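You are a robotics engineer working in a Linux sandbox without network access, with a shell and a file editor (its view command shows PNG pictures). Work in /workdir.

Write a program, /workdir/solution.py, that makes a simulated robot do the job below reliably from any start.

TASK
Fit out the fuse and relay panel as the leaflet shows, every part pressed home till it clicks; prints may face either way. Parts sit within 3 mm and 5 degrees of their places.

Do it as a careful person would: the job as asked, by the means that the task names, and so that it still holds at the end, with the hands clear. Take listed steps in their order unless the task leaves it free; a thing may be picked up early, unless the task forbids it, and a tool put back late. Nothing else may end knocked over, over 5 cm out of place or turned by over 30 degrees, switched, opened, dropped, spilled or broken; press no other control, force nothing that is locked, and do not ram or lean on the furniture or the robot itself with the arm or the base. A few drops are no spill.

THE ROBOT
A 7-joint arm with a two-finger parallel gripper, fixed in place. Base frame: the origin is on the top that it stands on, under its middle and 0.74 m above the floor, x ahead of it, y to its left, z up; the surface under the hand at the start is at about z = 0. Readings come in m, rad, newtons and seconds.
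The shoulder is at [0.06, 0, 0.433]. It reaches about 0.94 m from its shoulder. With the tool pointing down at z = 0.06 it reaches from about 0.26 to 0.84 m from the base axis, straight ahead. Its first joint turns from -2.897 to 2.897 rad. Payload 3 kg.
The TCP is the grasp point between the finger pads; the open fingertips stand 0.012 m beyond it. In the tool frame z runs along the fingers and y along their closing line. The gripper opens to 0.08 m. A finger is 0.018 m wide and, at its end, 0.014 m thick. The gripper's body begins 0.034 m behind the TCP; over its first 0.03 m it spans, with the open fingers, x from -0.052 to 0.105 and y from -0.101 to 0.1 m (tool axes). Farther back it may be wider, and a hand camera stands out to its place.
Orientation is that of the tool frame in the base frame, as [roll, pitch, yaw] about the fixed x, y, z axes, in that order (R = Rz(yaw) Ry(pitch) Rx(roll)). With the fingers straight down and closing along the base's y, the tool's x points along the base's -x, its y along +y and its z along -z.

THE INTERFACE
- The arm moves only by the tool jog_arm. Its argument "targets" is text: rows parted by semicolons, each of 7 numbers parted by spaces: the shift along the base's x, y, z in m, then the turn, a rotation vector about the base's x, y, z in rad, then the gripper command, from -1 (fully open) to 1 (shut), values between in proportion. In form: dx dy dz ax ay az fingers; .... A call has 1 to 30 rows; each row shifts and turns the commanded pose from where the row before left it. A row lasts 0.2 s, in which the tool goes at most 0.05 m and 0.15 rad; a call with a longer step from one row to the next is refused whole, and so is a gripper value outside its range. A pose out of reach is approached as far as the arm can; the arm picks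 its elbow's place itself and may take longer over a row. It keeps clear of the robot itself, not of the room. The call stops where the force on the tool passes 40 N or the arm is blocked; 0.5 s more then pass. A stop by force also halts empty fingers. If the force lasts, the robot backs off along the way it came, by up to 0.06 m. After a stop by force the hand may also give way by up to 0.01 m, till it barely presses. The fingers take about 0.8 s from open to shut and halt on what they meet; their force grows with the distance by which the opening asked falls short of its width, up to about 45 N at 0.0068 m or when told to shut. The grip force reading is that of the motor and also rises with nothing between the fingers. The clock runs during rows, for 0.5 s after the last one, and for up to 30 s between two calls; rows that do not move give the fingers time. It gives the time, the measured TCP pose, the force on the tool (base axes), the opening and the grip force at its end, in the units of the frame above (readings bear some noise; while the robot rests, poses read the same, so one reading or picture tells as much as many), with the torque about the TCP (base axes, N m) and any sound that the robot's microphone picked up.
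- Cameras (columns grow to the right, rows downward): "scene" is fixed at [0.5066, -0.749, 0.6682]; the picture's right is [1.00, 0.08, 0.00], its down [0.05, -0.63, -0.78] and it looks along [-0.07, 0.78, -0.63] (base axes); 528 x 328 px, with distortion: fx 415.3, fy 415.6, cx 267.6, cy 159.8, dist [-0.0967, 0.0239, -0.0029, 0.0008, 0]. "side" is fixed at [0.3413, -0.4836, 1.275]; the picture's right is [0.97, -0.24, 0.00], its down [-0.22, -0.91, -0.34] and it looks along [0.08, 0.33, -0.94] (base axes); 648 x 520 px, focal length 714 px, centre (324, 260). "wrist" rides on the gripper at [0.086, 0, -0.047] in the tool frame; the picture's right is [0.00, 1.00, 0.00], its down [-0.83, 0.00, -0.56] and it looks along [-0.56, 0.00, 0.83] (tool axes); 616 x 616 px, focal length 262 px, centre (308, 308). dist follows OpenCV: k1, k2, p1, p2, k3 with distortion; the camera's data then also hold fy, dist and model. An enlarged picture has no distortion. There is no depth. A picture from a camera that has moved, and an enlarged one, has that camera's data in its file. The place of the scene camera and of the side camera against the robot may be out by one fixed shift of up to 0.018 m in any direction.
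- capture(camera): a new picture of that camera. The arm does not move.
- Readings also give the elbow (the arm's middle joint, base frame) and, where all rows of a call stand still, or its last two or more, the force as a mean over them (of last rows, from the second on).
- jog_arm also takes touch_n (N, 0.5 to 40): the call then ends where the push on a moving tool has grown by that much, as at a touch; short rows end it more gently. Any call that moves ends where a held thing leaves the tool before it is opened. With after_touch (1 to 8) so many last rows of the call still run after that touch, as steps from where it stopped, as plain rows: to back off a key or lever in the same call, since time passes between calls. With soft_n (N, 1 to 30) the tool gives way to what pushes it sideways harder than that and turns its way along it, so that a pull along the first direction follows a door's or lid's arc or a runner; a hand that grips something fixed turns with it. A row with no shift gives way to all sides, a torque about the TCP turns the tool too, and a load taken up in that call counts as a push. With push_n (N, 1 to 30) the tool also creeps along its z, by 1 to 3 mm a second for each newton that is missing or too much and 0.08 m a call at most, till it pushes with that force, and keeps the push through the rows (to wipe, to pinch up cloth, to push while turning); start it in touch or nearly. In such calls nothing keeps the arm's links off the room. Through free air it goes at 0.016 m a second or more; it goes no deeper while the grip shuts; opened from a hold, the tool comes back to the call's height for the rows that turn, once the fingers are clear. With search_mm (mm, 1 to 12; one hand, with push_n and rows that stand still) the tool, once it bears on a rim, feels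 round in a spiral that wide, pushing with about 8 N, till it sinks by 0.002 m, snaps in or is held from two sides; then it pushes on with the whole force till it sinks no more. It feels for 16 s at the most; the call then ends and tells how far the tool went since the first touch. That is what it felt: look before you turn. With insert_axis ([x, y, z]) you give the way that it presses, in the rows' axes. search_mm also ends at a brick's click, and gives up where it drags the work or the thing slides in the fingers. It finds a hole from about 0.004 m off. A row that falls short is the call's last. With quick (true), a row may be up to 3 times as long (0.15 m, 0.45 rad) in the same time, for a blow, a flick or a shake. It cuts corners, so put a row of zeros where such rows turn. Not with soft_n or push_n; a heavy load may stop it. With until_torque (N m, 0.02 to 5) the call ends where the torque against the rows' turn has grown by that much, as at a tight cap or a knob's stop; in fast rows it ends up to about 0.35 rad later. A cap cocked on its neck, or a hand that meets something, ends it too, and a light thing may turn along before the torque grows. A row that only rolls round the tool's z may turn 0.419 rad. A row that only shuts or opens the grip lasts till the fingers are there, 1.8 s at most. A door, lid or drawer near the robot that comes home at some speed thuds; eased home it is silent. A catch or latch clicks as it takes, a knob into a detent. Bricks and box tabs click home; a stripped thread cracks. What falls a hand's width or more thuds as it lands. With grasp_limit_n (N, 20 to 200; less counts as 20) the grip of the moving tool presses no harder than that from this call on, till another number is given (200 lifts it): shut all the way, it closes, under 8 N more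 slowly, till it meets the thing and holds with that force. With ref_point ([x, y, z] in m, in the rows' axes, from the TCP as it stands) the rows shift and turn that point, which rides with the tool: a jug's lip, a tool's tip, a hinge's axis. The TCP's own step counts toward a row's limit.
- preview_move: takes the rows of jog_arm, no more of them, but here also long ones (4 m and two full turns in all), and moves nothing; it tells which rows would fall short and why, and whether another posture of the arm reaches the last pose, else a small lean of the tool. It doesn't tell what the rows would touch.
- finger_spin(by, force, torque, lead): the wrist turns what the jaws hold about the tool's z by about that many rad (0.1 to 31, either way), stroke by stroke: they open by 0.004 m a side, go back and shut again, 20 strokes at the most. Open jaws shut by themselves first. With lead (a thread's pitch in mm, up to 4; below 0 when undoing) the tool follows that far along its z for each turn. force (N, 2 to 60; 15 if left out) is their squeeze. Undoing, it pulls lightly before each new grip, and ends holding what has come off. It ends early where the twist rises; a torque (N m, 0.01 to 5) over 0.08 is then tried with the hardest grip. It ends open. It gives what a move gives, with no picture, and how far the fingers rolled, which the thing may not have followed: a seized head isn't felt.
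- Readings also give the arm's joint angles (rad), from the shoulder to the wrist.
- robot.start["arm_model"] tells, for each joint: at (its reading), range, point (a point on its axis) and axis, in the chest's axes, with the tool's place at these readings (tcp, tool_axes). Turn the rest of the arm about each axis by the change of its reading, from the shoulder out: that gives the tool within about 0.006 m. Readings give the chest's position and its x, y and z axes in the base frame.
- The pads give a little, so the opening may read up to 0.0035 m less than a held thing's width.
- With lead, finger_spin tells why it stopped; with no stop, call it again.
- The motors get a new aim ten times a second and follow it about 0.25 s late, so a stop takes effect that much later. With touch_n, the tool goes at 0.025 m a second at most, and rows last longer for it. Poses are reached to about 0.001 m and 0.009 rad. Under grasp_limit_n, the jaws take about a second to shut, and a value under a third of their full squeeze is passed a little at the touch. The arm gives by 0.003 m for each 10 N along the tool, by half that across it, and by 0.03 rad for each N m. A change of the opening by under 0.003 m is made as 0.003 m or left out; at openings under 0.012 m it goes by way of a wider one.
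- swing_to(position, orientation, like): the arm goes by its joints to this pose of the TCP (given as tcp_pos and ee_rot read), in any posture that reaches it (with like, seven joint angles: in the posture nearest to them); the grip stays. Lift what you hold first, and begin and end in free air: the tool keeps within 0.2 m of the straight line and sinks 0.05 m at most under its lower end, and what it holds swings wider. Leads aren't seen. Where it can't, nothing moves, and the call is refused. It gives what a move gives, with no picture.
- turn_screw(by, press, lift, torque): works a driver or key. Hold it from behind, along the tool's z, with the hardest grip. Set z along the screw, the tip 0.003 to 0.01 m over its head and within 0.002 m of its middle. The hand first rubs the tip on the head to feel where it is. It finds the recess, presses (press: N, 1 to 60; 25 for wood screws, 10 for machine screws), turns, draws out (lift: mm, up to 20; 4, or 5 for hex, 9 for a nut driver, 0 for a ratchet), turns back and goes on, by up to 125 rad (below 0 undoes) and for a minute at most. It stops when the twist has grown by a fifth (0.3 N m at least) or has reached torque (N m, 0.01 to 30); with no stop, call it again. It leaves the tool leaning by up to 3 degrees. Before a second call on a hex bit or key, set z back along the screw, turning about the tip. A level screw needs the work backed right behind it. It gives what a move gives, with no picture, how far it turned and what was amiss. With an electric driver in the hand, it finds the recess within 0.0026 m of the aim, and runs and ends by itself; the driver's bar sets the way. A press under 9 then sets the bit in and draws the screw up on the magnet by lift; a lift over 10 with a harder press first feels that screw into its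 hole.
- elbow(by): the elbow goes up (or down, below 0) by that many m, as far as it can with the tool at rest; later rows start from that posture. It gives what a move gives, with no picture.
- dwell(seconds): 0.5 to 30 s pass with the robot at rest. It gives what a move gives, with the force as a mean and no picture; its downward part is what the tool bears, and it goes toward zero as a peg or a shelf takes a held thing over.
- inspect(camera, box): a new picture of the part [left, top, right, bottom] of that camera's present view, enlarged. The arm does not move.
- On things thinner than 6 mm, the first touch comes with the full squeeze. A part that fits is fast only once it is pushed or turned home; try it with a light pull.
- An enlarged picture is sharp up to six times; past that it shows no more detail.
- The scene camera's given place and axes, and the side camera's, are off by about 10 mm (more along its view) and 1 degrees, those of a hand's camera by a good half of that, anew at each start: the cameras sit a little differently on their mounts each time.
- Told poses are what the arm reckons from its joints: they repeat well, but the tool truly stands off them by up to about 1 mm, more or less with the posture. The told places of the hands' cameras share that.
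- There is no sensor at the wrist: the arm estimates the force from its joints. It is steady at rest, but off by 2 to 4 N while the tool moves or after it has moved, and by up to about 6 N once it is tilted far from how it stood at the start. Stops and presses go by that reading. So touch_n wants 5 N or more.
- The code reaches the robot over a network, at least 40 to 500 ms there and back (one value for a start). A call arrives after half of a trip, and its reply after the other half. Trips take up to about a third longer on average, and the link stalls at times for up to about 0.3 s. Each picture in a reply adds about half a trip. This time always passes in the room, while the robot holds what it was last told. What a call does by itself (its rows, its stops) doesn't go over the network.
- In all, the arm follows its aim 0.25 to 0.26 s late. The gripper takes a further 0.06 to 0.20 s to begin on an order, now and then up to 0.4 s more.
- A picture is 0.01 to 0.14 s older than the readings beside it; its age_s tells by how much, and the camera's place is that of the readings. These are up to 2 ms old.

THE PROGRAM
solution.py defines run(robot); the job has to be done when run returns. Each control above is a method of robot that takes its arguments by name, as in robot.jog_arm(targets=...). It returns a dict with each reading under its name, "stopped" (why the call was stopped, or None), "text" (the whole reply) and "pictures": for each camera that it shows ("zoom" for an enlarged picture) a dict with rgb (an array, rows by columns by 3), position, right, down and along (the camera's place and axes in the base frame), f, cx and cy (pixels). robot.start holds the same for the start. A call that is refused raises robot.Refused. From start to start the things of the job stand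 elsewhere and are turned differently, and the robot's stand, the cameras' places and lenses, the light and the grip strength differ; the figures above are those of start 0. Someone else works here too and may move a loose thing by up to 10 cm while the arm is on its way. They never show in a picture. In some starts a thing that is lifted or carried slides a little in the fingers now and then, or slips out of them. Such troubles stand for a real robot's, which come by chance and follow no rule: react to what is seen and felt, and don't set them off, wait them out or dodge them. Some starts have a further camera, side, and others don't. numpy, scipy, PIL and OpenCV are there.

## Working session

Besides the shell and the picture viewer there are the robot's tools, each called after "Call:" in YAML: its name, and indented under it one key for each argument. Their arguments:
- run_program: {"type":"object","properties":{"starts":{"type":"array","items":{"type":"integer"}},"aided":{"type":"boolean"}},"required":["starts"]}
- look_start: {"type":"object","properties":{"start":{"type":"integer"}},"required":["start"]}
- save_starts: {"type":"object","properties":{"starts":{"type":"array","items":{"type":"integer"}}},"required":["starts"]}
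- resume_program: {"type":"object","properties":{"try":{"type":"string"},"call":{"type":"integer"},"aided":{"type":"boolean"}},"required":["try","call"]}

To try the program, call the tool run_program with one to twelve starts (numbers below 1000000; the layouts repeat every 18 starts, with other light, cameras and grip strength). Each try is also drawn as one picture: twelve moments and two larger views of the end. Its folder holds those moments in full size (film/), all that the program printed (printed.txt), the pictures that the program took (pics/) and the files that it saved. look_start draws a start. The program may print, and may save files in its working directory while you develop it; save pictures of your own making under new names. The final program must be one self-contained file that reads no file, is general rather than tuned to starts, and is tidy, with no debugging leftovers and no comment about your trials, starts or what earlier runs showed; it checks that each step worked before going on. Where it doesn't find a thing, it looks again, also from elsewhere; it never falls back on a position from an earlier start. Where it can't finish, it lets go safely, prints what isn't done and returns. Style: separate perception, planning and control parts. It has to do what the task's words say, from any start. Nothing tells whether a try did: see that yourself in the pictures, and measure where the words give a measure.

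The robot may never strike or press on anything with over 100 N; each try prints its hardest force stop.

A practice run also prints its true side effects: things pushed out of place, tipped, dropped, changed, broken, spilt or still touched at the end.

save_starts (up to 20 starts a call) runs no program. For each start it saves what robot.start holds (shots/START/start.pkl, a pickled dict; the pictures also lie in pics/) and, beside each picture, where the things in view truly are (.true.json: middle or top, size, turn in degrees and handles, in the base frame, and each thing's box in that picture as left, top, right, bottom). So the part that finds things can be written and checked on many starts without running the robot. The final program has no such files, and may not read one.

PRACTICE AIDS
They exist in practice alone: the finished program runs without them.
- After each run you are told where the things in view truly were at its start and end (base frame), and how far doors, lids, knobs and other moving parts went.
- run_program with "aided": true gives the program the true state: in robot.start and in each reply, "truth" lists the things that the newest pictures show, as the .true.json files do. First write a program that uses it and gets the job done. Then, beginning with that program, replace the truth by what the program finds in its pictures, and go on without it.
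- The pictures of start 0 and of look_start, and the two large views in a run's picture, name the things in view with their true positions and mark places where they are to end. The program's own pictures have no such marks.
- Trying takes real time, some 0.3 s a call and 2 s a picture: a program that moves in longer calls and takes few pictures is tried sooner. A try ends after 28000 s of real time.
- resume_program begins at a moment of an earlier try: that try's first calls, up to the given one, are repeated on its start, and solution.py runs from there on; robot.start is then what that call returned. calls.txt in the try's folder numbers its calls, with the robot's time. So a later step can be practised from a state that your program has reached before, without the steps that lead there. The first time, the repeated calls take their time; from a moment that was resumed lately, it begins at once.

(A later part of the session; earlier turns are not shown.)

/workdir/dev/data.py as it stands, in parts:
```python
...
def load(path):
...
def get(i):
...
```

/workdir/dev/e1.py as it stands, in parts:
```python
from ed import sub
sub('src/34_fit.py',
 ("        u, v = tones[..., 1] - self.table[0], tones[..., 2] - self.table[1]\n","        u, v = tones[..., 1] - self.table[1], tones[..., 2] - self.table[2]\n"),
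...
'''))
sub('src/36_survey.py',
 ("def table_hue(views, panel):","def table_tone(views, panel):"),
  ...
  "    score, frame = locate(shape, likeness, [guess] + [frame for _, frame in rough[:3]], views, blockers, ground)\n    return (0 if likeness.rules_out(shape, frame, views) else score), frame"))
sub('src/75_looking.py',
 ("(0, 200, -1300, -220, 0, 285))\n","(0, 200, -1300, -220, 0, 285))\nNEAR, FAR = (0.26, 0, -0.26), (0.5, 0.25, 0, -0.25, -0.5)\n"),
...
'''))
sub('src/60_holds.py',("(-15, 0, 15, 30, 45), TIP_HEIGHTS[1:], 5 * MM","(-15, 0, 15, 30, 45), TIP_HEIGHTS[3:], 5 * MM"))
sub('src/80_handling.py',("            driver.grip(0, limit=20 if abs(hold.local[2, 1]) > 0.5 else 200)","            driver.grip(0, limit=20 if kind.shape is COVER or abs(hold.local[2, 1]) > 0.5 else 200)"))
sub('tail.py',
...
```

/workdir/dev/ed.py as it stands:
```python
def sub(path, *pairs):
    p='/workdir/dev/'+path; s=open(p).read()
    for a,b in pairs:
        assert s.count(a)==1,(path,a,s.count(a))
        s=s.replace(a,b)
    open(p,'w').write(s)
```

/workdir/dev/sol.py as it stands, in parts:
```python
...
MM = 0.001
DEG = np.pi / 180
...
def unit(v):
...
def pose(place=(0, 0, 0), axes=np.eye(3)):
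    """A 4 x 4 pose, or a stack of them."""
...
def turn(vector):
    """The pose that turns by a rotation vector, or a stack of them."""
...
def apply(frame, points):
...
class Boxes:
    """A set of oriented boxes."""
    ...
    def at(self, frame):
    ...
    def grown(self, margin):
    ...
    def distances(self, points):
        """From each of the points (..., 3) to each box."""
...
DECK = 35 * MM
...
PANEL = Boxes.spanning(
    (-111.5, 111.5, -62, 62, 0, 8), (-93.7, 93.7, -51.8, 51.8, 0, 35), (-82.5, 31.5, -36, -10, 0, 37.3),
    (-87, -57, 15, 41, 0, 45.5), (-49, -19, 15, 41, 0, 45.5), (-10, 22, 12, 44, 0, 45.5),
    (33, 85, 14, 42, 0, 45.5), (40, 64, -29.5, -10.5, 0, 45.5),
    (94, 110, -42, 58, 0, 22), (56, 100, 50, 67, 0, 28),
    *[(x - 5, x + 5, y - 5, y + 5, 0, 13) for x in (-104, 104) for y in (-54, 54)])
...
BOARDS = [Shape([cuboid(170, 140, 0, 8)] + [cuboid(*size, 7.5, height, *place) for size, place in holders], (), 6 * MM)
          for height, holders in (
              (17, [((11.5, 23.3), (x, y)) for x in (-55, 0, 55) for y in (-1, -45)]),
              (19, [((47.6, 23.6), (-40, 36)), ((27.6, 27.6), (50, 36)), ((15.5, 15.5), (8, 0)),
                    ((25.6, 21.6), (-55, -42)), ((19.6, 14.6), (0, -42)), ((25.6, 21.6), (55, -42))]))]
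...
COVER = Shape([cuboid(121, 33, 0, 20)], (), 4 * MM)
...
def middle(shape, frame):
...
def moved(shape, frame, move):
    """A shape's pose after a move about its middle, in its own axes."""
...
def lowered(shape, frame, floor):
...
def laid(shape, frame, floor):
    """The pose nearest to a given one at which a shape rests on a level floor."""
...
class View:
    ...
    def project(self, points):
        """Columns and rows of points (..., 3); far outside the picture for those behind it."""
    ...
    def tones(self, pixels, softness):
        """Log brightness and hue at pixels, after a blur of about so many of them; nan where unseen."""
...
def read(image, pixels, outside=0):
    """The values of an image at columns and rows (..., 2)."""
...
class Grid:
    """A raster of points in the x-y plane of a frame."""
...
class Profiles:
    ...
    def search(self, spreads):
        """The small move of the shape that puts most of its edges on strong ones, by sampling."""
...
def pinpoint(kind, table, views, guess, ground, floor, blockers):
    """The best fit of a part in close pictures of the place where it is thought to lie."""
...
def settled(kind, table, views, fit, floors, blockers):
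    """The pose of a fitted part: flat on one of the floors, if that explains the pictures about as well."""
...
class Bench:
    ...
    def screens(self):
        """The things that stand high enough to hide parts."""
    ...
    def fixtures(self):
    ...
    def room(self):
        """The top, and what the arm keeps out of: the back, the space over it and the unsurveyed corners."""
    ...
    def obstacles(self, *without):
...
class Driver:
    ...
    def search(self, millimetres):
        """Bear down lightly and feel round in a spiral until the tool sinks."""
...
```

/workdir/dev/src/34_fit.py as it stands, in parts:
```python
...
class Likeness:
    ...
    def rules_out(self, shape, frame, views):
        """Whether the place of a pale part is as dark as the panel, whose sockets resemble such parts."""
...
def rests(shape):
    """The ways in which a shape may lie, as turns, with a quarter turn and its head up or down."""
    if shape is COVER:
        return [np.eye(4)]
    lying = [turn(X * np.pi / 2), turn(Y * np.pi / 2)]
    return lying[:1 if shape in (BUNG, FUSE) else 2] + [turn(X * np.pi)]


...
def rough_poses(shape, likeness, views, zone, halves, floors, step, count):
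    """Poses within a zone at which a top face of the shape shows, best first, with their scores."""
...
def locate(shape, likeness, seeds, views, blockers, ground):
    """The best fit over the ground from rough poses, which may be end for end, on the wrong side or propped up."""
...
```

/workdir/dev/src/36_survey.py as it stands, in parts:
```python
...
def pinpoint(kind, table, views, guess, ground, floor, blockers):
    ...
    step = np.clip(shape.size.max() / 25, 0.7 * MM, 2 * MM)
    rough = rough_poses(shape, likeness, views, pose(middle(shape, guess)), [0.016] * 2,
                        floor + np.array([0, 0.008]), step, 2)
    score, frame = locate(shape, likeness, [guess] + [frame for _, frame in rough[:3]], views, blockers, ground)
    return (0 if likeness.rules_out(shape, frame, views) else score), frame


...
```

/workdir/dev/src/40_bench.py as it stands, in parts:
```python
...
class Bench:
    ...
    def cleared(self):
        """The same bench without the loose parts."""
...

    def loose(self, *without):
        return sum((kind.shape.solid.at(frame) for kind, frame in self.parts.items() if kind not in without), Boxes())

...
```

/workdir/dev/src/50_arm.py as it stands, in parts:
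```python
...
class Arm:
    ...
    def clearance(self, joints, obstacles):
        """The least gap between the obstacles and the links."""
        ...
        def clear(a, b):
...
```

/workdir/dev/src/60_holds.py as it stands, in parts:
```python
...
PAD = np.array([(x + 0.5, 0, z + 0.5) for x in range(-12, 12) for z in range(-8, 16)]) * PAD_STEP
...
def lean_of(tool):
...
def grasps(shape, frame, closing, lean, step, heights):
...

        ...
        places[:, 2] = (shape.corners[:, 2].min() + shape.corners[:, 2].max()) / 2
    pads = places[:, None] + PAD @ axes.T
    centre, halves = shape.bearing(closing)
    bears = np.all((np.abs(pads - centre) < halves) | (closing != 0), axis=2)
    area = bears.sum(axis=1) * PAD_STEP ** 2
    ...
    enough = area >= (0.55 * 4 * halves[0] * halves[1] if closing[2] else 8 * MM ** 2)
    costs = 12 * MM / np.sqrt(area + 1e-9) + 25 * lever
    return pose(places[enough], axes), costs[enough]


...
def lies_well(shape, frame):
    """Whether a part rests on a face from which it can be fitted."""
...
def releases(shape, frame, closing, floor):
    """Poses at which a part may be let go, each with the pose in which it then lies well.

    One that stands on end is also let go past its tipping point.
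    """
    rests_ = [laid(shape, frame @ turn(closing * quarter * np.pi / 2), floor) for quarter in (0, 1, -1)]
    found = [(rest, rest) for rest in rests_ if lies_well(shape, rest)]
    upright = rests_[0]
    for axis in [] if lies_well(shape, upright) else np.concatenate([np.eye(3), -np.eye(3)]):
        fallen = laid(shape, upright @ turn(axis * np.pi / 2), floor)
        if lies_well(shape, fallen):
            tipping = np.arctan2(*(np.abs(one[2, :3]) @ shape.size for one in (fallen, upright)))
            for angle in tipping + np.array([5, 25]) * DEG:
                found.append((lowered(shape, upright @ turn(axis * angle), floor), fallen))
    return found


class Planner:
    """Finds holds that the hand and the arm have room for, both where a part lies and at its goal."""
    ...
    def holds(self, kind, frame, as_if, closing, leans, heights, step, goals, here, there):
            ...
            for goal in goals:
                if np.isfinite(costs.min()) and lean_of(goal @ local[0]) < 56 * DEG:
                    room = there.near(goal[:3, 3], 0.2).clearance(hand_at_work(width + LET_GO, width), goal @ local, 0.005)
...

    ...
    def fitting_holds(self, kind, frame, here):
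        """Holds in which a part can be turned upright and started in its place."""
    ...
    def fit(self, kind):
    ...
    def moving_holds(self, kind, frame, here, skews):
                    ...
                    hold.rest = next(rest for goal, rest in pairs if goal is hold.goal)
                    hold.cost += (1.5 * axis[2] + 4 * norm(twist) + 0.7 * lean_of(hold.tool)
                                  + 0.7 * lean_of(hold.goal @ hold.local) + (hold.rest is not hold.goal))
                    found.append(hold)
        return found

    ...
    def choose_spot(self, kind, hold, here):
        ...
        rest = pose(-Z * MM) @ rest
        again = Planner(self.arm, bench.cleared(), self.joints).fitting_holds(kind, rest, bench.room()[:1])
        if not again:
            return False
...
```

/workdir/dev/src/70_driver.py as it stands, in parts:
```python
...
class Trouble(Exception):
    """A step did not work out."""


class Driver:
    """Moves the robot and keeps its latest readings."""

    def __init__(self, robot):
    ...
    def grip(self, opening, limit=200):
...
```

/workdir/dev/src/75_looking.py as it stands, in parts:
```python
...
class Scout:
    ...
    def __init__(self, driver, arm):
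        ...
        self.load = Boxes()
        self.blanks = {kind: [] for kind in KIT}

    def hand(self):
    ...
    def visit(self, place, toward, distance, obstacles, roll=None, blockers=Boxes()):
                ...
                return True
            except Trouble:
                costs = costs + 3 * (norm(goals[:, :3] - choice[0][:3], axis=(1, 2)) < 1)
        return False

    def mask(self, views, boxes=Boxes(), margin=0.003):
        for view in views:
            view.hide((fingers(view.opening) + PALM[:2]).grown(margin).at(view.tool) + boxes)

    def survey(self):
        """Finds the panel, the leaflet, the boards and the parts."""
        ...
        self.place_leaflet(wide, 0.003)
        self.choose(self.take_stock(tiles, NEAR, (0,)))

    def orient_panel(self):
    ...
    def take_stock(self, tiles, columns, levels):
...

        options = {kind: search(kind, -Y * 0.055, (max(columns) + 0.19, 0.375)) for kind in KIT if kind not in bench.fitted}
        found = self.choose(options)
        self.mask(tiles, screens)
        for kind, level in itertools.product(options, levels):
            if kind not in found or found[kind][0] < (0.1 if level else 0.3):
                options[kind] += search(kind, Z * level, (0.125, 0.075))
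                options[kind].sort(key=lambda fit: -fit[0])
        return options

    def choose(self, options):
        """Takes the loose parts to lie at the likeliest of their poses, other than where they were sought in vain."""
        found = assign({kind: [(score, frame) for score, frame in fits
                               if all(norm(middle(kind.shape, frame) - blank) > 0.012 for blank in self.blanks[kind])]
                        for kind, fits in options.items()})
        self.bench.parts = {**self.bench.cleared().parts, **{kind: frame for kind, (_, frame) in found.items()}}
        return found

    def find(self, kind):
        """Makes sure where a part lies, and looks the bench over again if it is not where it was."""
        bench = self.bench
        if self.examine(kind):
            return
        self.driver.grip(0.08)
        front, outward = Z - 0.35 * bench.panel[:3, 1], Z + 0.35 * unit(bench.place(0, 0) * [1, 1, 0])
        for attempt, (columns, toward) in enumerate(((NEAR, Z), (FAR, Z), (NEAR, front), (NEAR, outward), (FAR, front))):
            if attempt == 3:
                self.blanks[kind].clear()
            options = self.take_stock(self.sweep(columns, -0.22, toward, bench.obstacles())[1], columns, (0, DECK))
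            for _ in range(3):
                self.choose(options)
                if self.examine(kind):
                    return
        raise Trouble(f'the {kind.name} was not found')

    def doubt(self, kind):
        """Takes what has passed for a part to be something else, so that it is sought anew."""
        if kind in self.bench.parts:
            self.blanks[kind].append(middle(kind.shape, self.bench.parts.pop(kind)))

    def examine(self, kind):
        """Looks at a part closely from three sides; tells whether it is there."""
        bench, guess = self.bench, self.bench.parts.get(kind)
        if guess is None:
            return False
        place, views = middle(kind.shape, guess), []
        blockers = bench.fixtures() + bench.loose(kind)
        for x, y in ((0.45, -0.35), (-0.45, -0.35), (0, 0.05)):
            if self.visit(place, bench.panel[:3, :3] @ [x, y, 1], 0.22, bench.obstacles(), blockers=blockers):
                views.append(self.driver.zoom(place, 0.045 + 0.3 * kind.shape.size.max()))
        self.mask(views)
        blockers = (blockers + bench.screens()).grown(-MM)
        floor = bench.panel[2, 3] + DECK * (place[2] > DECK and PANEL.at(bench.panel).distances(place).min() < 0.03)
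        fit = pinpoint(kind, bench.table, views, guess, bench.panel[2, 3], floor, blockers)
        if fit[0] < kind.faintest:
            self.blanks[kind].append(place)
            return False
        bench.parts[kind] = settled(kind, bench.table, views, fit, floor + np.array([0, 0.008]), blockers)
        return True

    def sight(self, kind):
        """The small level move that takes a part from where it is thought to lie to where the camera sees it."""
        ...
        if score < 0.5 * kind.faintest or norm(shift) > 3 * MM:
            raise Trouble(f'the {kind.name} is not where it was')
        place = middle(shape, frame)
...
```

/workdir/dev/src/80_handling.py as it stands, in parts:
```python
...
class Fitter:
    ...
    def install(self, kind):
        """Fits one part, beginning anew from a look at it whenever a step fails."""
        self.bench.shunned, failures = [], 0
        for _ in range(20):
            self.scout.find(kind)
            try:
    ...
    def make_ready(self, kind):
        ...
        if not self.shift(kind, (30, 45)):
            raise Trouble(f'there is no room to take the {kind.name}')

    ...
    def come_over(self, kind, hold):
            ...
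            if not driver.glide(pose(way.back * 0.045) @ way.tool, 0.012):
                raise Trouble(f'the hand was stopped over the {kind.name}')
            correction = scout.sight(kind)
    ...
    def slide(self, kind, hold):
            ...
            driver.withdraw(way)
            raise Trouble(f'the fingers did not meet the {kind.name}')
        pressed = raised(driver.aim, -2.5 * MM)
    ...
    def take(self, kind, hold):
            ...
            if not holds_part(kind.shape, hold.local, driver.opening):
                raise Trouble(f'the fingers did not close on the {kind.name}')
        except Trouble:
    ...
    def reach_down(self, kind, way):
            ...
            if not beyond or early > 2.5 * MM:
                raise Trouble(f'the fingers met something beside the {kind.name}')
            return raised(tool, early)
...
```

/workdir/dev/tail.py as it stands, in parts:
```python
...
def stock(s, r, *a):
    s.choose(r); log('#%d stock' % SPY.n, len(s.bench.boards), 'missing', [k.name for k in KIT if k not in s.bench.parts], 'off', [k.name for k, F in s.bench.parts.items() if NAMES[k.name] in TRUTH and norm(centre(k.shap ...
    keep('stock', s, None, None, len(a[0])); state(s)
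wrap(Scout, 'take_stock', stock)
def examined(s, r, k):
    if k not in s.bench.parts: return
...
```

View /tmp/m.png

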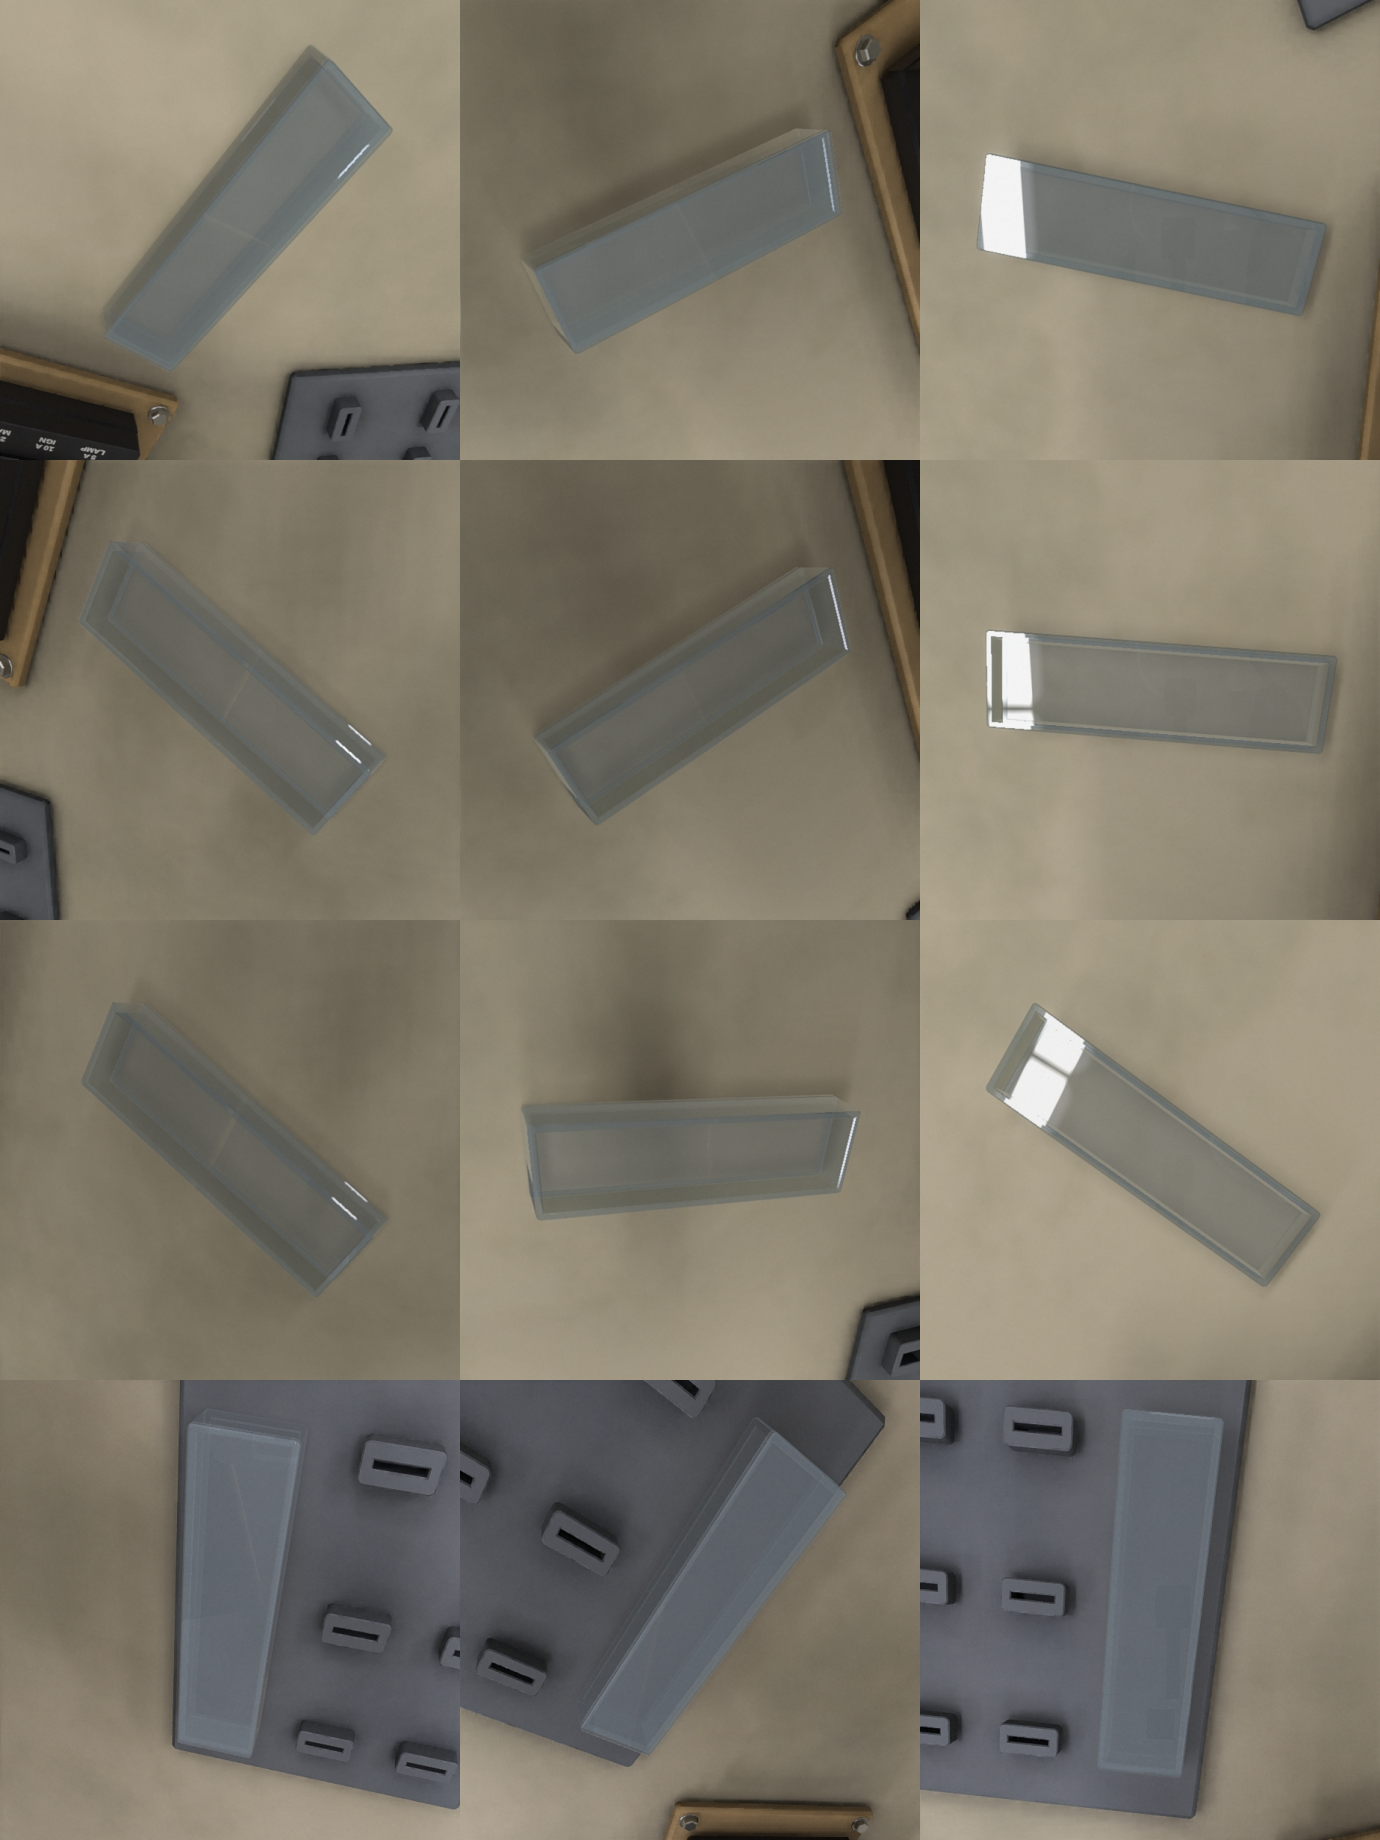

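```bash
cd /workdir/dev; cat > t_lid.py <<'E'
from sv import *
def lid_lead(views, frame, blockers=Boxes()):
    face = Grid(np.eye(4), 0.058, 0.0145, 0.001).points.reshape(-1, 3)
    out=[]
    for view in views:
        eye = apply(inv(frame), view.eye[None])[0]
        tints = []
        for own, other in ((0.02, 0), (0, 0.02)):
            points = face + Z * own
            beyond = points + (eye - points) * (other - own) / (eye[2] - own)
            alone = apply(frame, points[np.any(np.abs(beyond[:, :2]) > [0.0615, 0.0175], axis=1)])
            t = view.tones(view.project(alone), 1) if len(alone)>20 else np.full((1,3),np.nan)
            tints.append((len(alone),np.nanmedian(t,axis=0)))
        d=tints[0][1]-tints[1][1]
        out.append((tints[0][0],tints[1][0],round(float(d[0]),2),round(float(d[2]-d[1]),3)))
    return out
import warnings; warnings.simplefilter('ignore')
for p in sorted(glob.glob('/workdir/runs/02[678]*/shot_*_examine.pkl')):
    d=pickle.load(open(p,'rb'))
    if d['kind']!='fuse cover': continue
    d=shot(p); m=d['v'].mount; vs=[unpack(q,m) for q in d['views']]; mask(vs,Boxes()); F=d['F'][1]
    if norm(middle(COVER,F)-d['truth']['centre'])>0.005: continue
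    print(p.split('/')[3],p.split('_')[-2],d['truth']['tilt'],lid_lead(vs,F))
E
OMP_NUM_THREADS=1 python3 t_lid.py
```

```text
026_start1 367 0 [(1173, 819, 0.1, 0.144), (406, 58, 0.12, 0.185), (145, 0, nan, nan)]
026_start2 077 10 [(453, 0, nan, nan), (743, 117, -0.09, 0.183), (369, 0, nan, nan)]
026_start2 408 0 [(585, 58, -0.07, 0.201), (1284, 819, 0.14, 0.168), (145, 0, nan, nan)]
026_start3 541 0 [(689, 29, -0.08, 0.199), (1039, 468, 0.06, 0.16), (145, 0, nan, nan)]
026_start4 398 6 [(1230, 609, 0.1, 0.169), (611, 0, nan, nan), (145, 0, nan, nan)]
026_start4 419 0 [(793, 145, -0.08, 0.19), (1193, 819, 0.14, 0.163), (145, 0, nan, nan)]
026_start4 450 0 [(873, 234, 0.23, 0.056), (873, 234, 0.2, 0.04), (145, 0, nan, nan)]
026_start6 423 10 [(1379, 936, 0.14, 0.069), (1127, 518, 0.21, 0.079), (257, 0, nan, nan)]
026_start6 438 0 [(1039, 585, 0.12, 0.121), (873, 377, 0.14, 0.156), (116, 0, nan, nan)]
026_start6 463 0 [(932, 468, -0.03, 0.165), (921, 288, -0.11, 0.183), (116, 0, nan, nan)]
026_start6 483 0 [(955, 468, -0.04, 0.168), (873, 234, -0.11, 0.176), (145, 0, nan, nan)]
026_start7 363 0 [(768, 145, -0.07, 0.191), (955, 351, 0.03, 0.165), (116, 0, nan, nan)]
026_start7 379 0 [(955, 351, -0.02, 0.182), (1188, 585, 0.02, 0.161), (116, 0, nan, nan)]
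026_start7 411 6 [(1167, 585, 0.29, 0.038), (1209, 609, 0.32, 0.029), (145, 0, nan, nan)]
027_start54 355 0 [(689, 29, 0.11, 0.073), (1039, 468, 0.23, 0.001), (145, 0, nan, nan)]
027_start59 386 0 [(1104, 702, 0.08, 0.158), (585, 58, 0.08, 0.215), (145, 0, nan, nan)]
027_start62 396 0 [(1213, 702, 0.06, 0.138), (509, 58, 0.09, 0.196), (145, 0, nan, nan)]
027_start63 358 5 [(464, 116, 0.22, -0.032), (929, 585, 0.11, 0.144), (145, 0, nan, nan)]
027_start64 413 0 [(1284, 819, 0.08, 0.143), (585, 58, -0.02, 0.202), (145, 0, nan, nan)]
027_start65 424 8 [(868, 87, 0.08, 0.135), (1523, 1170, 0.13, 0.091), (145, 0, nan, nan)]
028_start66 396 5 [(565, 116, 0.22, -0.015), (1062, 702, 0.13, 0.16), (145, 0, nan, nan)]
028_start67 488 0 [(1193, 702, 0.07, 0.142), (406, 58, 0.07, 0.194), (145, 0, nan, nan)]
028_start68 828 0 [(1104, 702, 0.11, 0.161), (955, 351, 0.12, 0.226), (116, 0, nan, nan)]
028_start68 893 180 [(1017, 585, -0.0, -0.035), (1039, 468, -0.05, -0.019), (116, 0, nan, nan)]
028_start68 912 180 [(1125, 585, -0.07, -0.019), (1061, 468, -0.05, -0.021), (145, 0, nan, nan)]
028_start68 946 180 [(1125, 585, 0.01, -0.038), (1039, 468, -0.05, -0.018), (116, 0, nan, nan)]
028_start68 962 180 [(1125, 585, -0.03, -0.036), (1039, 468, -0.05, -0.021), (116, 0, nan, nan)]
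028_start68 983 180 [(1125, 585, -0.05, -0.022), (1039, 468, -0.02, -0.008), (116, 0, nan, nan)]
028_start69 408 0 [(612, 58, 0.15, 0.023), (1125, 585, 0.27, 0.037), (145, 0, nan, nan)]
028_start70 583 2 [(921, 288, 0.36, 0.027), (801, 234, 0.28, 0.041), (145, 0, nan, nan)]
028_start70 634 4 [(978, 351, 0.21, 0.107), (873, 234, 0.2, 0.108), (145, 0, nan, nan)]
```

```bash
cd /workdir/dev; cat > t_scores.py <<'E'
import re,glob,collections,sys,numpy as np
S=collections.defaultdict(lambda:([],[]))
for p in sorted(glob.glob('/workdir/runs/'+(sys.argv[1] if len(sys.argv)>1 else '02[3-9]*')+'/log.txt')):
    for l in open(p):
        m=re.search(r'#(\d+) examine (.*) (True|False) ([\d.]+) \[(.*?)\] \[(.*?)\] err \[(.*?)\]',l)
        if m:
            e=np.linalg.norm(np.array(m[7].split(),float)); S[m[2]][int(e>6)].append((float(m[4]),p.split('/')[3][:3]+'/'+p.split('start')[1].split('/')[0]+'#'+m[1]))
for k,(t,f) in S.items():
    t.sort(); f.sort(reverse=True); print(k,len(t),'med',t[len(t)//2][0],'low',t[:4],'\n      false',f[:5])
E
python3 t_scores.py
```

```text
20 A fuse 57 med 0.73 low [(0.52, '026/2#98'), (0.59, '026/2#128'), (0.6, '026/2#68'), (0.62, '028/68#135')] 
      false [(0.31, '028/71#388'), (0.26, '028/71#395'), (0.2, '028/71#541'), (0.2, '028/71#451'), (0.2, '028/71#437')]
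30 A fuse 46 med 0.69 low [(0.44, '027/63#308'), (0.49, '027/64#360'), (0.53, '023/5#65'), (0.55, '023/5#87')] 
      false [(0.29, '028/68#691'), (0.08, '028/68#711'), (0.03, '028/68#644')]
15 A fuse 47 med 0.64 low [(0.47, '026/1#251'), (0.55, '026/6#283'), (0.55, '027/59#229'), (0.55, '028/68#364')] 
      false [(0.09, '023/4#89'), (0.08, '027/64#232'), (0.05, '028/67#234'), (0.03, '028/68#404')]
fuse cover 34 med 0.17 low [(0.11, '028/68#912'), (0.12, '028/68#893'), (0.12, '028/68#962'), (0.13, '028/68#946')] 
      false [(0.22, '028/70#550'), (0.19, '028/70#519'), (0.12, '028/68#1271'), (0.12, '028/68#1258'), (0.12, '028/68#1095')]
10 A fuse 48 med 0.84 low [(0.66, '026/3#155'), (0.69, '026/3#137'), (0.7, '027/59#122'), (0.71, '028/71#787')] 
      false [(0.32, '028/71#1117'), (0.29, '028/71#1108'), (0.27, '028/71#1256'), (0.26, '028/71#1125'), (0.26, '028/71#1022')]
5 A fuse 43 med 0.63 low [(0.51, '026/3#350'), (0.52, '028/68#331'), (0.55, '026/1#219'), (0.55, '027/65#231')] 
      false [(0.44, '028/71#1699'), (0.42, '028/71#1705'), (0.37, '028/71#1737'), (0.37, '028/71#1717'), (0.3, '028/71#1723')]
7.5 A fuse 34 med 0.74 low [(0.57, '027/63#258'), (0.59, '026/6#317'), (0.61, '027/59#285'), (0.64, '026/1#306')] 
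      false []
starter relay 41 med 0.52 low [(0.35, '026/7#439'), (0.41, '026/1#393'), (0.42, '028/67#520'), (0.45, '026/2#436')] 
      false [(0.23, '027/64#462'), (0.21, '027/65#453'), (0.02, '028/66#458')]
lamp relay 45 med 0.39 low [(0.27, '026/7#512'), (0.29, '028/68#1428'), (0.3, '028/68#1387'), (0.32, '028/68#1445')] 
      false [(0.32, '028/71#1981'), (0.3, '028/71#2012'), (0.3, '028/71#1996'), (0.27, '028/71#2027'), (0.25, '028/71#1963')]
flasher unit 41 med 0.24 low [(0.2, '026/3#703'), (0.2, '027/65#579'), (0.21, '026/1#522'), (0.21, '028/66#613')] 
      false [(0.33, '026/3#910'), (0.33, '026/3#810'), (0.32, '028/68#1942'), (0.31, '026/3#798'), (0.3, '026/3#895')]
ignition unit 32 med 0.54 low [(0.42, '026/1#551'), (0.42, '026/6#656'), (0.42, '026/7#619'), (0.43, '026/2#611')] 
      false []
diode block 37 med 0.55 low [(0.41, '026/1#607'), (0.47, '028/67#882'), (0.48, '026/2#646'), (0.48, '026/2#667')] 
      false [(0.26, '028/67#867'), (0.06, '028/67#804'), (0.04, '027/63#638')]
test port bung 37 med 0.6 low [(0.46, '026/7#706'), (0.48, '026/2#700'), (0.5, '027/65#697'), (0.51, '027/62#765')] 
      false [(0.02, '026/1#671')]
```

```bash
cd /workdir/dev; python3 - <<'E'
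from ed import sub
sub('src/34_fit.py',
('''    if shape is COVER:
        return [np.eye(4)]
    lying''','''    if shape is COVER:
        return [np.eye(4), turn(X * np.pi / 2)]
    lying'''))
sub('src/36_survey.py',
('''    rough = rough_poses(shape, likeness, views, pose(middle(shape, guess)), [0.016] * 2,
                        floor + np.array([0, 0.008]), step, 2)
    score, frame = locate(shape, likeness, [guess] + [frame for _, frame in rough[:3]], views, blockers, ground)
    return (0 if likeness.rules_out(shape, frame, views) else score), frame
''','''    rough = rough_poses(shape, likeness, views, pose(middle(shape, guess)), [0.045 if shape is COVER else 0.016] * 2,
                        floor + np.array([0, 0.008]), step, 2)
    seeds = [guess] + [frame for _, frame in rough[:3]]
    score, frame = locate(shape, likeness, seeds, views, blockers, ground)
    if shape is COVER:
        seeds = [frame @ pose(X * shift) for shift in np.arange(-8, 9) * 8 * MM]
        score, frame = locate(shape, likeness, seeds, views, blockers, ground)
        frame = lid_side(views, frame)
    return (0 if likeness.rules_out(shape, frame, views) else score), frame


def lid_side(views, frame):
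    """The pose of a cover that lies flat, turned over if need be: its lid is paler and bluer than its clear walls."""
    over = moved(COVER, frame, [0, 0, 0, np.pi, 0, 0])
    upright, upturned = (frame, over) if frame[2, 2] > 0 else (over, frame)
    face = Grid(np.eye(4), *(COVER.size[:2] / 2 - 2 * MM), MM).points.reshape(-1, 3)
    leads, weights = [], []
    for view in views:
        eye, tints = apply(inv(upright), view.eye[None])[0], []
        for own, other in ((COVER.size[2], 0), (0, COVER.size[2])):
            points = face + Z * own
            beyond = points + (eye - points) * (other - own) / (eye[2] - own)
            alone = np.any(np.abs(beyond[:, :2]) > COVER.size[:2] / 2 + MM, axis=1)
            tint = view.tones(view.project(apply(upright, points)), 1) @ [0.5, -1, 1]
            tints.append(tint[alone & np.isfinite(tint)])
        if min(map(len, tints)) > 50:
            leads.append(np.median(tints[0]) - np.median(tints[1]))
            weights.append(min(map(len, tints)))
    if upright[2, 2] < 0.8 or not leads:
        return frame
    return upright if np.average(leads, weights=weights) > 0.03 else upturned
'''))
sub('src/40_bench.py',
('''    def loose(self, *without):''','''    def buries(self, shape, frame):
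        """Whether a part at a pose would lie within a board, the panel's housing or a fitted part."""
        solid = sum((BOARDS[n].solid.at(at) for n, at in self.boards.items()), PANEL[:2].at(self.panel))
        return (solid + self.cleared().loose()).clearance(shape.body, frame[None])[0] < -5 * MM

    def loose(self, *without):'''))
sub('src/60_holds.py',
('''    pads = places[:, None] + PAD @ axes.T
''','''    pads = places[:, None] + PAD @ axes.T
    low = np.resize(heights[:len(depths)], len(places)) < 2 * MM
'''),
("costs = 12 * MM / np.sqrt(area + 1e-9) + 25 * lever\n","costs = 12 * MM / np.sqrt(area + 1e-9) + 25 * lever + 0.12 * low\n"))
E
python3 - <<'E'
import numpy as np
reach=np.arange(3)[:,None,None]*np.array([1,0,0]); d=np.array([10,20.])[:,None]*np.array([0,0,1]); print((reach+d).reshape(-1,3))
E
```

```text
[[ 0.  0. 10.]
 [ 0.  0. 20.]
 [ 1.  0. 10.]
 [ 1.  0. 20.]
 [ 2.  0. 10.]
 [ 2.  0. 20.]]
```

```bash
cd /workdir/dev; python3 - <<'E'
from ed import sub
sub('src/60_holds.py',
('''    """Poses at which a part may be let go, each with the pose in which it then lies well.

    One that stands on end is also let go past its tipping point.
    """
    rests_ = [laid(shape, frame @ turn(closing * quarter * np.pi / 2), floor) for quarter in (0, 1, -1)]
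    found = [(rest, rest) for rest in rests_ if lies_well(shape, rest)]
    upright = rests_[0]
    for axis in [] if lies_well(shape, upright) else np.concatenate([np.eye(3), -np.eye(3)]):
        fallen = laid(shape, upright @ turn(axis * np.pi / 2), floor)
        if lies_well(shape, fallen):
            tipping = np.arctan2(*(np.abs(one[2, :3]) @ shape.size for one in (fallen, upright)))
            for angle in tipping + np.array([5, 25]) * DEG:
                found.append((lowered(shape, upright @ turn(axis * angle), floor), fallen))
    return found
''','''    """Poses at which a part may be let go, each with the pose in which it then comes to rest.

    One that stands on end is also let go past its tipping point. The cover is righted by way of its end.
    """
    stands = [laid(shape, frame @ turn(closing * quarter * np.pi / 2), floor) for quarter in (0, 1, -1)]
    found = [(rest, rest) for rest in stands if lies_well(shape, rest)]
    if lies_well(shape, stands[0]):
        return found
    ends, margins = (stands[1:], [12]) if shape is COVER else (stands[:1], [5, 25])
    for upright, axis in itertools.product(ends, np.concatenate([np.eye(3), -np.eye(3)])):
        fallen = laid(shape, upright @ turn(axis * np.pi / 2), floor)
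        if lies_well(shape, fallen):
            tipping = np.arctan2(*(np.abs(one[2, :3]) @ shape.size for one in (fallen, upright)))
            found += [(lowered(shape, upright @ turn(axis * (tipping + margin * DEG)), floor), fallen) for margin in margins]
    return found + [(stands[0], stands[0])] * (shape is COVER)
'''),
("lean_of(goal @ local[0]) < 56 * DEG","lean_of(goal @ local[0]) < 62 * DEG"),
('''                    hold.cost += (1.5 * axis[2] + 4 * norm(twist) + 0.7 * lean_of(hold.tool)
                                  + 0.7 * lean_of(hold.goal @ hold.local) + (hold.rest is not hold.goal))
''','''                    hold.cost += (1.5 * axis[2] + 4 * norm(twist) + 0.7 * lean_of(hold.tool)
                                  + 0.7 * lean_of(hold.goal @ hold.local) + (hold.rest is not hold.goal)
                                  + 6 * (not lies_well(shape, hold.rest)))
'''),
('''        again = Planner(self.arm, bench.cleared(), self.joints).fitting_holds(kind, rest, bench.room()[:1])
''','''        bare, table = Planner(self.arm, bench.cleared(), self.joints), bench.room()[:1]
        again = bare.fitting_holds(kind, rest, table) if lies_well(shape, rest) else bare.moving_holds(kind, rest, table, (0,))
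'''))
sub('src/75_looking.py',
('''        self.blanks = {kind: [] for kind in KIT}
''','''        self.options, self.scores, self.blanks = {}, {}, {kind: [] for kind in KIT}
'''),
("        self.choose(self.take_stock(tiles, NEAR, (0,)))\n","        self.take_stock(tiles, NEAR, (0,))\n"),
('''        options = {kind: search(kind, -Y * 0.055, (max(columns) + 0.19, 0.375)) for kind in KIT if kind not in bench.fitted}
        found = self.choose(options)
        self.mask(tiles, screens)
        for kind, level in itertools.product(options, levels):
            if kind not in found or found[kind][0] < (0.1 if level else 0.3):
                options[kind] += search(kind, Z * level, (0.125, 0.075))
                options[kind].sort(key=lambda fit: -fit[0])
        return options

    def choose(self, options):
''','''        self.options = {kind: search(kind, -Y * 0.055, (max(columns) + 0.19, 0.375))
                        for kind in KIT if kind not in bench.fitted}
        found = self.choose()
        self.mask(tiles, screens)
        for (kind, fits), level in itertools.product(self.options.items(), levels):
            if kind not in found or found[kind][0] < (0.1 if level else 0.3):
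                fits += search(kind, Z * level, (0.125, 0.075))
                fits.sort(key=lambda fit: -fit[0])
        self.choose()

    def choose(self):
'''),
("for kind, fits in options.items()})\n        self.bench.parts","for kind, fits in self.options.items()})\n        self.bench.parts"),
)
s=open('src/75_looking.py').read()
a=s.index('    def find(self, kind):'); b=s.index('    def sight(self, kind):')
s=s[:a]+'''    def find(self, kind):
        """Makes sure where a part lies, and looks the bench over again if it is not where it was."""
        bench = self.bench
        if self.examine(kind, kind.faintest):
            return
        front, outward = Z - 0.35 * bench.panel[:3, 1], Z + 0.35 * unit(bench.place(0, 0) * [1, 1, 0])
        for columns, toward, care in ((NEAR, Z, 1.3), (NEAR, front, 1.15), (FAR, Z, 1.15), (NEAR, outward, 1), (FAR, front, 0.8)):
            if care <= 1:
                self.blanks[kind].clear()
            if self.seek(kind, columns, toward, care * kind.faintest):
                return
        raise Trouble(f'the {kind.name} was not found')

    def seek(self, kind, columns, toward, bar):
        """Looks the bench over, and examines the likeliest places of a part until its score at one passes a bar."""
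        bench = self.bench
        self.driver.grip(0.08)
        self.take_stock(self.sweep(columns, -0.22, toward, bench.obstacles())[1], columns, (0, DECK))
        for _ in range(3):
            if self.examine(kind, bar):
                return True
            if kind in bench.parts:
                self.blanks[kind].append(middle(kind.shape, bench.parts[kind]))
                self.choose()
        return False

    def doubt(self, kind):
        """Looks the bench over for something that is more like a part than what has passed for it."""
        frame = self.bench.parts[kind]
        self.blanks[kind] = [middle(kind.shape, frame)]
        if not self.seek(kind, NEAR, Z, 1.15 * self.scores[kind]):
            self.blanks[kind] = []
            self.choose()
            self.bench.parts[kind] = frame

    def examine(self, kind, bar):
        """Looks at a part closely from three sides, and from three more if unsure; tells whether it passes a bar."""
        bench, shape, frame = self.bench, kind.shape, self.bench.parts.get(kind)
        if frame is None:
            return False
        views, others = [], bench.fixtures() + bench.loose(kind)
        blockers = (others + bench.screens()).grown(-MM)
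        for sides in (((0.45, -0.35), (-0.45, -0.35), (0, 0.05)), ((0.5, 0.15), (0, -0.6), (-0.5, 0.15))):
            place = middle(shape, frame)
            for x, y in sides:
                if self.visit(place, bench.panel[:3, :3] @ [x, y, 1], 0.22, bench.obstacles(), blockers=others):
                    views.append(self.driver.zoom(place, 0.042 + 0.45 * shape.size.max()))
            self.mask(views)
            floor = bench.panel[2, 3] + DECK * (place[2] > DECK and PANEL.at(bench.panel).distances(place).min() < 0.03)
            score, frame = pinpoint(kind, bench.table, views, frame, bench.panel[2, 3], floor, blockers)
            if score < 0.6 * kind.faintest or score > 1.4 * kind.faintest and norm(middle(shape, frame) - place) < 0.025:
                break
        if score < bar or bench.buries(shape, frame):
            return False
        self.scores[kind] = score
        bench.parts[kind] = settled(kind, bench.table, views, (score, frame), floor + np.array([0, 0.008]), blockers)
        return True

'''+s[b:]
s=s.replace("raise Trouble(f'the {kind.name} is not where it was')","raise Miss(f'the {kind.name} is not where it was')")
open('src/75_looking.py','w').write(s)
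sub('src/70_driver.py',('''    """A step did not work out."""
''','''    """A step did not work out."""


class Miss(Trouble):
    """The hand did not get hold of a part."""
'''))
sub('src/80_handling.py',
('''        self.bench.shunned, failures = [], 0
        for _ in range(20):
''','''        self.bench.shunned, failures, misses = [], 0, 0
        for _ in range(24):
'''),
('''            except Trouble:
                self.put_back()
                failures += 1
                if failures == 10:
                    raise
                if failures % 5 == 0:
                    self.bench.shunned = []
                    self.scout.doubt(kind)
''','''            except Trouble as trouble:
                self.put_back()
                failures, misses = failures + 1, misses + 1 if isinstance(trouble, Miss) else 0
                if failures == 14:
                    raise
                if failures % 5 == 0:
                    self.bench.shunned = []
                if misses % 4 == 3:
                    self.scout.doubt(kind)
'''),
("raise Trouble(f'there is no room to take the","raise Miss(f'there is no room to take the"),
("raise Trouble(f'the hand was stopped over the {kind","raise Miss(f'the hand was stopped over the {kind"),
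("raise Trouble(f'the fingers did not meet","raise Miss(f'the fingers did not meet"),
("raise Trouble(f'the fingers did not close","raise Miss(f'the fingers did not close"),
("raise Trouble(f'the fingers met something","raise Miss(f'the fingers met something"),
)
sub('tail.py',("    s.choose(r); log(","    log("),("def examined(s, r, k):","def examined(s, r, k, bar):"),
("wrap(Scout, 'take_stock', stock)","wrap(Scout, 'take_stock', stock); wrap(Scout, 'doubt', None, lambda s, k: log('#%d DOUBT' % SPY.n, k.name))"))
E
grep -n "self.options\|bench.fitted" src/75_looking.py; python3 build.py
cat > t_exam.py <<'E'
from sv import *
import multiprocessing as mp, sys
cv2.setNumThreads(1)
def one(p):
    d=pickle.load(open(p,'rb'))
    if not d['kind'].startswith(sys.argv[2]): return None
    run,n=p.split('/')[3],int(p.split('_')[-2])
    d=shot(p); m=d['v'].mount; vs=[unpack(q,m) for q in d['views']]; mask(vs,Boxes()); G,F=d['F']; k=d['k']
    try: b,_,_,_=run_state(run,n)
    except Exception: return None
    if k in b.fitted: b.fitted.remove(k)
    bl=(b.fixtures()+b.loose(k)+b.screens()).grown(-MM); place=middle(k.shape,G)
    floor=b.panel[2,3]+DECK*(place[2]>DECK and PANEL.at(b.panel).distances(place).min()<0.03); t=time.time()
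    s,F=pinpoint(k,d['table'],vs,G,b.panel[2,3],floor,bl); c=k.shape.corners
    return '%s %d %s %.2f %s err %s tilt %s %s %.1fs'%(run,n,k.name,s,F[2,:3].round(2),mm(apply(F,((c.min(0)+c.max(0))/2)[None])[0]-d['truth']['centre']),d['truth']['tilt'],'BURIED'*int(b.buries(k.shape,F)),time.time()-t)
with mp.Pool(2) as P:
    for r in P.imap(one,sorted(glob.glob('/workdir/runs/'+sys.argv[1]+'/shot_*_examine.pkl'))):
        if r: print(r,flush=True)
E
OMP_NUM_THREADS=1 python3 t_exam.py '02[678]*' 'fuse cover' 2>&1 | tail -50
```

```text
16:        self.options, self.scores, self.blanks = {}, {}, {kind: [] for kind in KIT}
132:        self.options = {kind: search(kind, -Y * 0.055, (max(columns) + 0.19, 0.375))
133:                        for kind in KIT if kind not in bench.fitted}
136:        for (kind, fits), level in itertools.product(self.options.items(), levels):
146:                        for kind, fits in self.options.items()})
026_start1 367 fuse cover 0.12 [ 0.   -0.01  1.  ] err [-29.2 -31.    1.1] tilt 0 BURIED 1.3s
026_start2 77 fuse cover 0.19 [ 0.03 -0.15  0.99] err [ 0.6 -0.9 -0.5] tilt 10  1.4s
026_start2 408 fuse cover 0.16 [ 0.01 -0.02  1.  ] err [-0.4 -0.2  0.3] tilt 0  1.4s
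026_start3 541 fuse cover 0.17 [-0. -0.  1.] err [-0.3  0.9 -0.6] tilt 0  1.4s
026_start4 398 fuse cover 0.17 [-0.07 -0.06  1.  ] err [-0.1  0.9 -0.6] tilt 6  1.4s
026_start4 419 fuse cover 0.23 [-0. -0.  1.] err [ 0.5  1.  -0.9] tilt 0  1.4s
026_start4 450 fuse cover 0.28 [ 0.   -0.01  1.  ] err [ 0.7  0.1 -0.2] tilt 0 BURIED 1.3s
026_start6 423 fuse cover 0.15 [0.02 0.16 0.99] err [ 0.9  0.5 -0.7] tilt 10  1.4s
026_start6 438 fuse cover 0.19 [ 0.01 -0.    1.  ] err [ 0.3  1.1 -0.5] tilt 0  1.3s
026_start6 463 fuse cover 0.15 [0.   0.01 1.  ] err [ 0.   0.6 -1.1] tilt 0  1.4s
026_start6 483 fuse cover 0.16 [-0.    0.01  1.  ] err [-0.1  0.4 -0.9] tilt 0  1.3s
026_start7 363 fuse cover 0.18 [-0.    0.01  1.  ] err [-0.4  0.8 -0.9] tilt 0  1.3s
026_start7 379 fuse cover 0.16 [-0.    0.01  1.  ] err [-0.3  0.4 -0.3] tilt 0  1.3s
026_start7 411 fuse cover 0.36 [-0.02 -0.09  1.  ] err [-0.   0.8  0.1] tilt 6 BURIED 1.4s
027_start54 355 fuse cover 0.18 [0. 0. 1.] err [ 0.2  0.1 -0.1] tilt 0  1.3s
027_start59 386 fuse cover 0.19 [-0.    0.06  1.  ] err [ 0.8  0.2 -2.3] tilt 0  1.3s
027_start62 396 fuse cover 0.18 [0.01 0.01 1.  ] err [ 0.2  0.3 -1.2] tilt 0  1.2s
027_start63 358 fuse cover 0.18 [-0.08 -0.04  1.  ] err [-0.3 -0.5 -1.3] tilt 5  1.2s
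027_start64 413 fuse cover 0.19 [-0.   -0.01  1.  ] err [-0.1  0.6 -0.1] tilt 0  1.2s
027_start65 424 fuse cover 0.16 [-0.06  0.13  0.99] err [ 0.3 -0.6 -0.9] tilt 8  1.3s
028_start66 396 fuse cover 0.17 [-0.07 -0.05  1.  ] err [ 0.5 -0.7 -0.4] tilt 5  1.3s
028_start67 488 fuse cover 0.19 [ 0.   -0.02  1.  ] err [-1.8  0.7 -0.8] tilt 0  1.3s
028_start68 1059 fuse cover 0.12 [0.06 1.   0.04] err [180.5 350.   13.9] tilt 180 BURIED 1.3s
028_start68 1075 fuse cover 0.10 [ 0.01  0.09 -1.  ] err [173.6 349.3  -0.8] tilt 180 BURIED 1.3s
028_start68 1095 fuse cover 0.16 [0.   1.   0.05] err [180.9 348.5  16.8] tilt 180  1.3s
028_start68 1117 fuse cover 0.14 [0.01 1.   0.05] err [180.6 349.6  12.9] tilt 180  1.3s
028_start68 1163 fuse cover 0.00 [-0.03  0.17 -0.98] err [226.7  32.   31.1] tilt 180 BURIED 1.3s
028_start68 1171 fuse cover 0.00 [ 0.04 -0.17 -0.99] err [226.7  39.3  31.7] tilt 180 BURIED 1.3s
028_start68 1179 fuse cover 0.00 [-0.17  0.17 -0.97] err [168.5  70.4  37.6] tilt 180 BURIED 1.3s
028_start68 1258 fuse cover 0.14 [-0.   -0.07 -1.  ] err [168.9 359.7   3.2] tilt 180 BURIED 1.3s
028_start68 1271 fuse cover 0.12 [ 0.01 -0.08 -1.  ] err [162.8 373.7  -3. ] tilt 180 BURIED 1.4s
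028_start68 828 fuse cover 0.18 [ 0.01 -0.    1.  ] err [-0.7  0.3  0.7] tilt 0  1.3s
028_start68 847 fuse cover 0.12 [ 0.   -0.2  -0.98] err [-0.7 -0.3  1.4] tilt 180  1.3s
028_start68 893 fuse cover 0.12 [ 0.   -0.06 -1.  ] err [-0.7  0.2  0.8] tilt 180  1.4s
028_start68 912 fuse cover 0.12 [-0.   -0.08 -1.  ] err [-0.4  1.3 -0.7] tilt 180  1.4s
028_start68 946 fuse cover 0.13 [ 0.   -0.05 -1.  ] err [-0.6  0.1  0.8] tilt 180  1.3s
028_start68 962 fuse cover 0.12 [ 0.01  0.01 -1.  ] err [-0.8  0.4  0.9] tilt 180  1.3s
028_start68 983 fuse cover 0.14 [ 0.    0.01 -1.  ] err [-0.5  0.4  0.3] tilt 180  1.3s
028_start69 408 fuse cover 0.22 [-0.   -0.01  1.  ] err [-0.7  0.4  0.6] tilt 0  1.3s
028_start70 486 fuse cover 0.22 [-0.07  0.01  1.  ] err [-1.1 -1.  -1. ] tilt 4  1.2s
028_start70 519 fuse cover 0.00 [-0.04  0.17 -0.99] err [100.   49.7  -8.5] tilt 2 BURIED 1.3s
028_start70 550 fuse cover 0.33 [0.03 0.   1.  ] err [-0.7 -0.1  0.7] tilt 2 BURIED 1.3s
028_start70 583 fuse cover 0.26 [0.03 0.   1.  ] err [-0.5 -0.4 -0.1] tilt 2 BURIED 1.3s
028_start70 600 fuse cover 0.24 [0.03 0.02 1.  ] err [-0.8  0.3 -0.4] tilt 2 BURIED 1.2s
028_start70 634 fuse cover 0.00 [-0.03  0.19 -0.98] err [21.1 47.9 -9. ] tilt 4 BURIED 1.3s
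```

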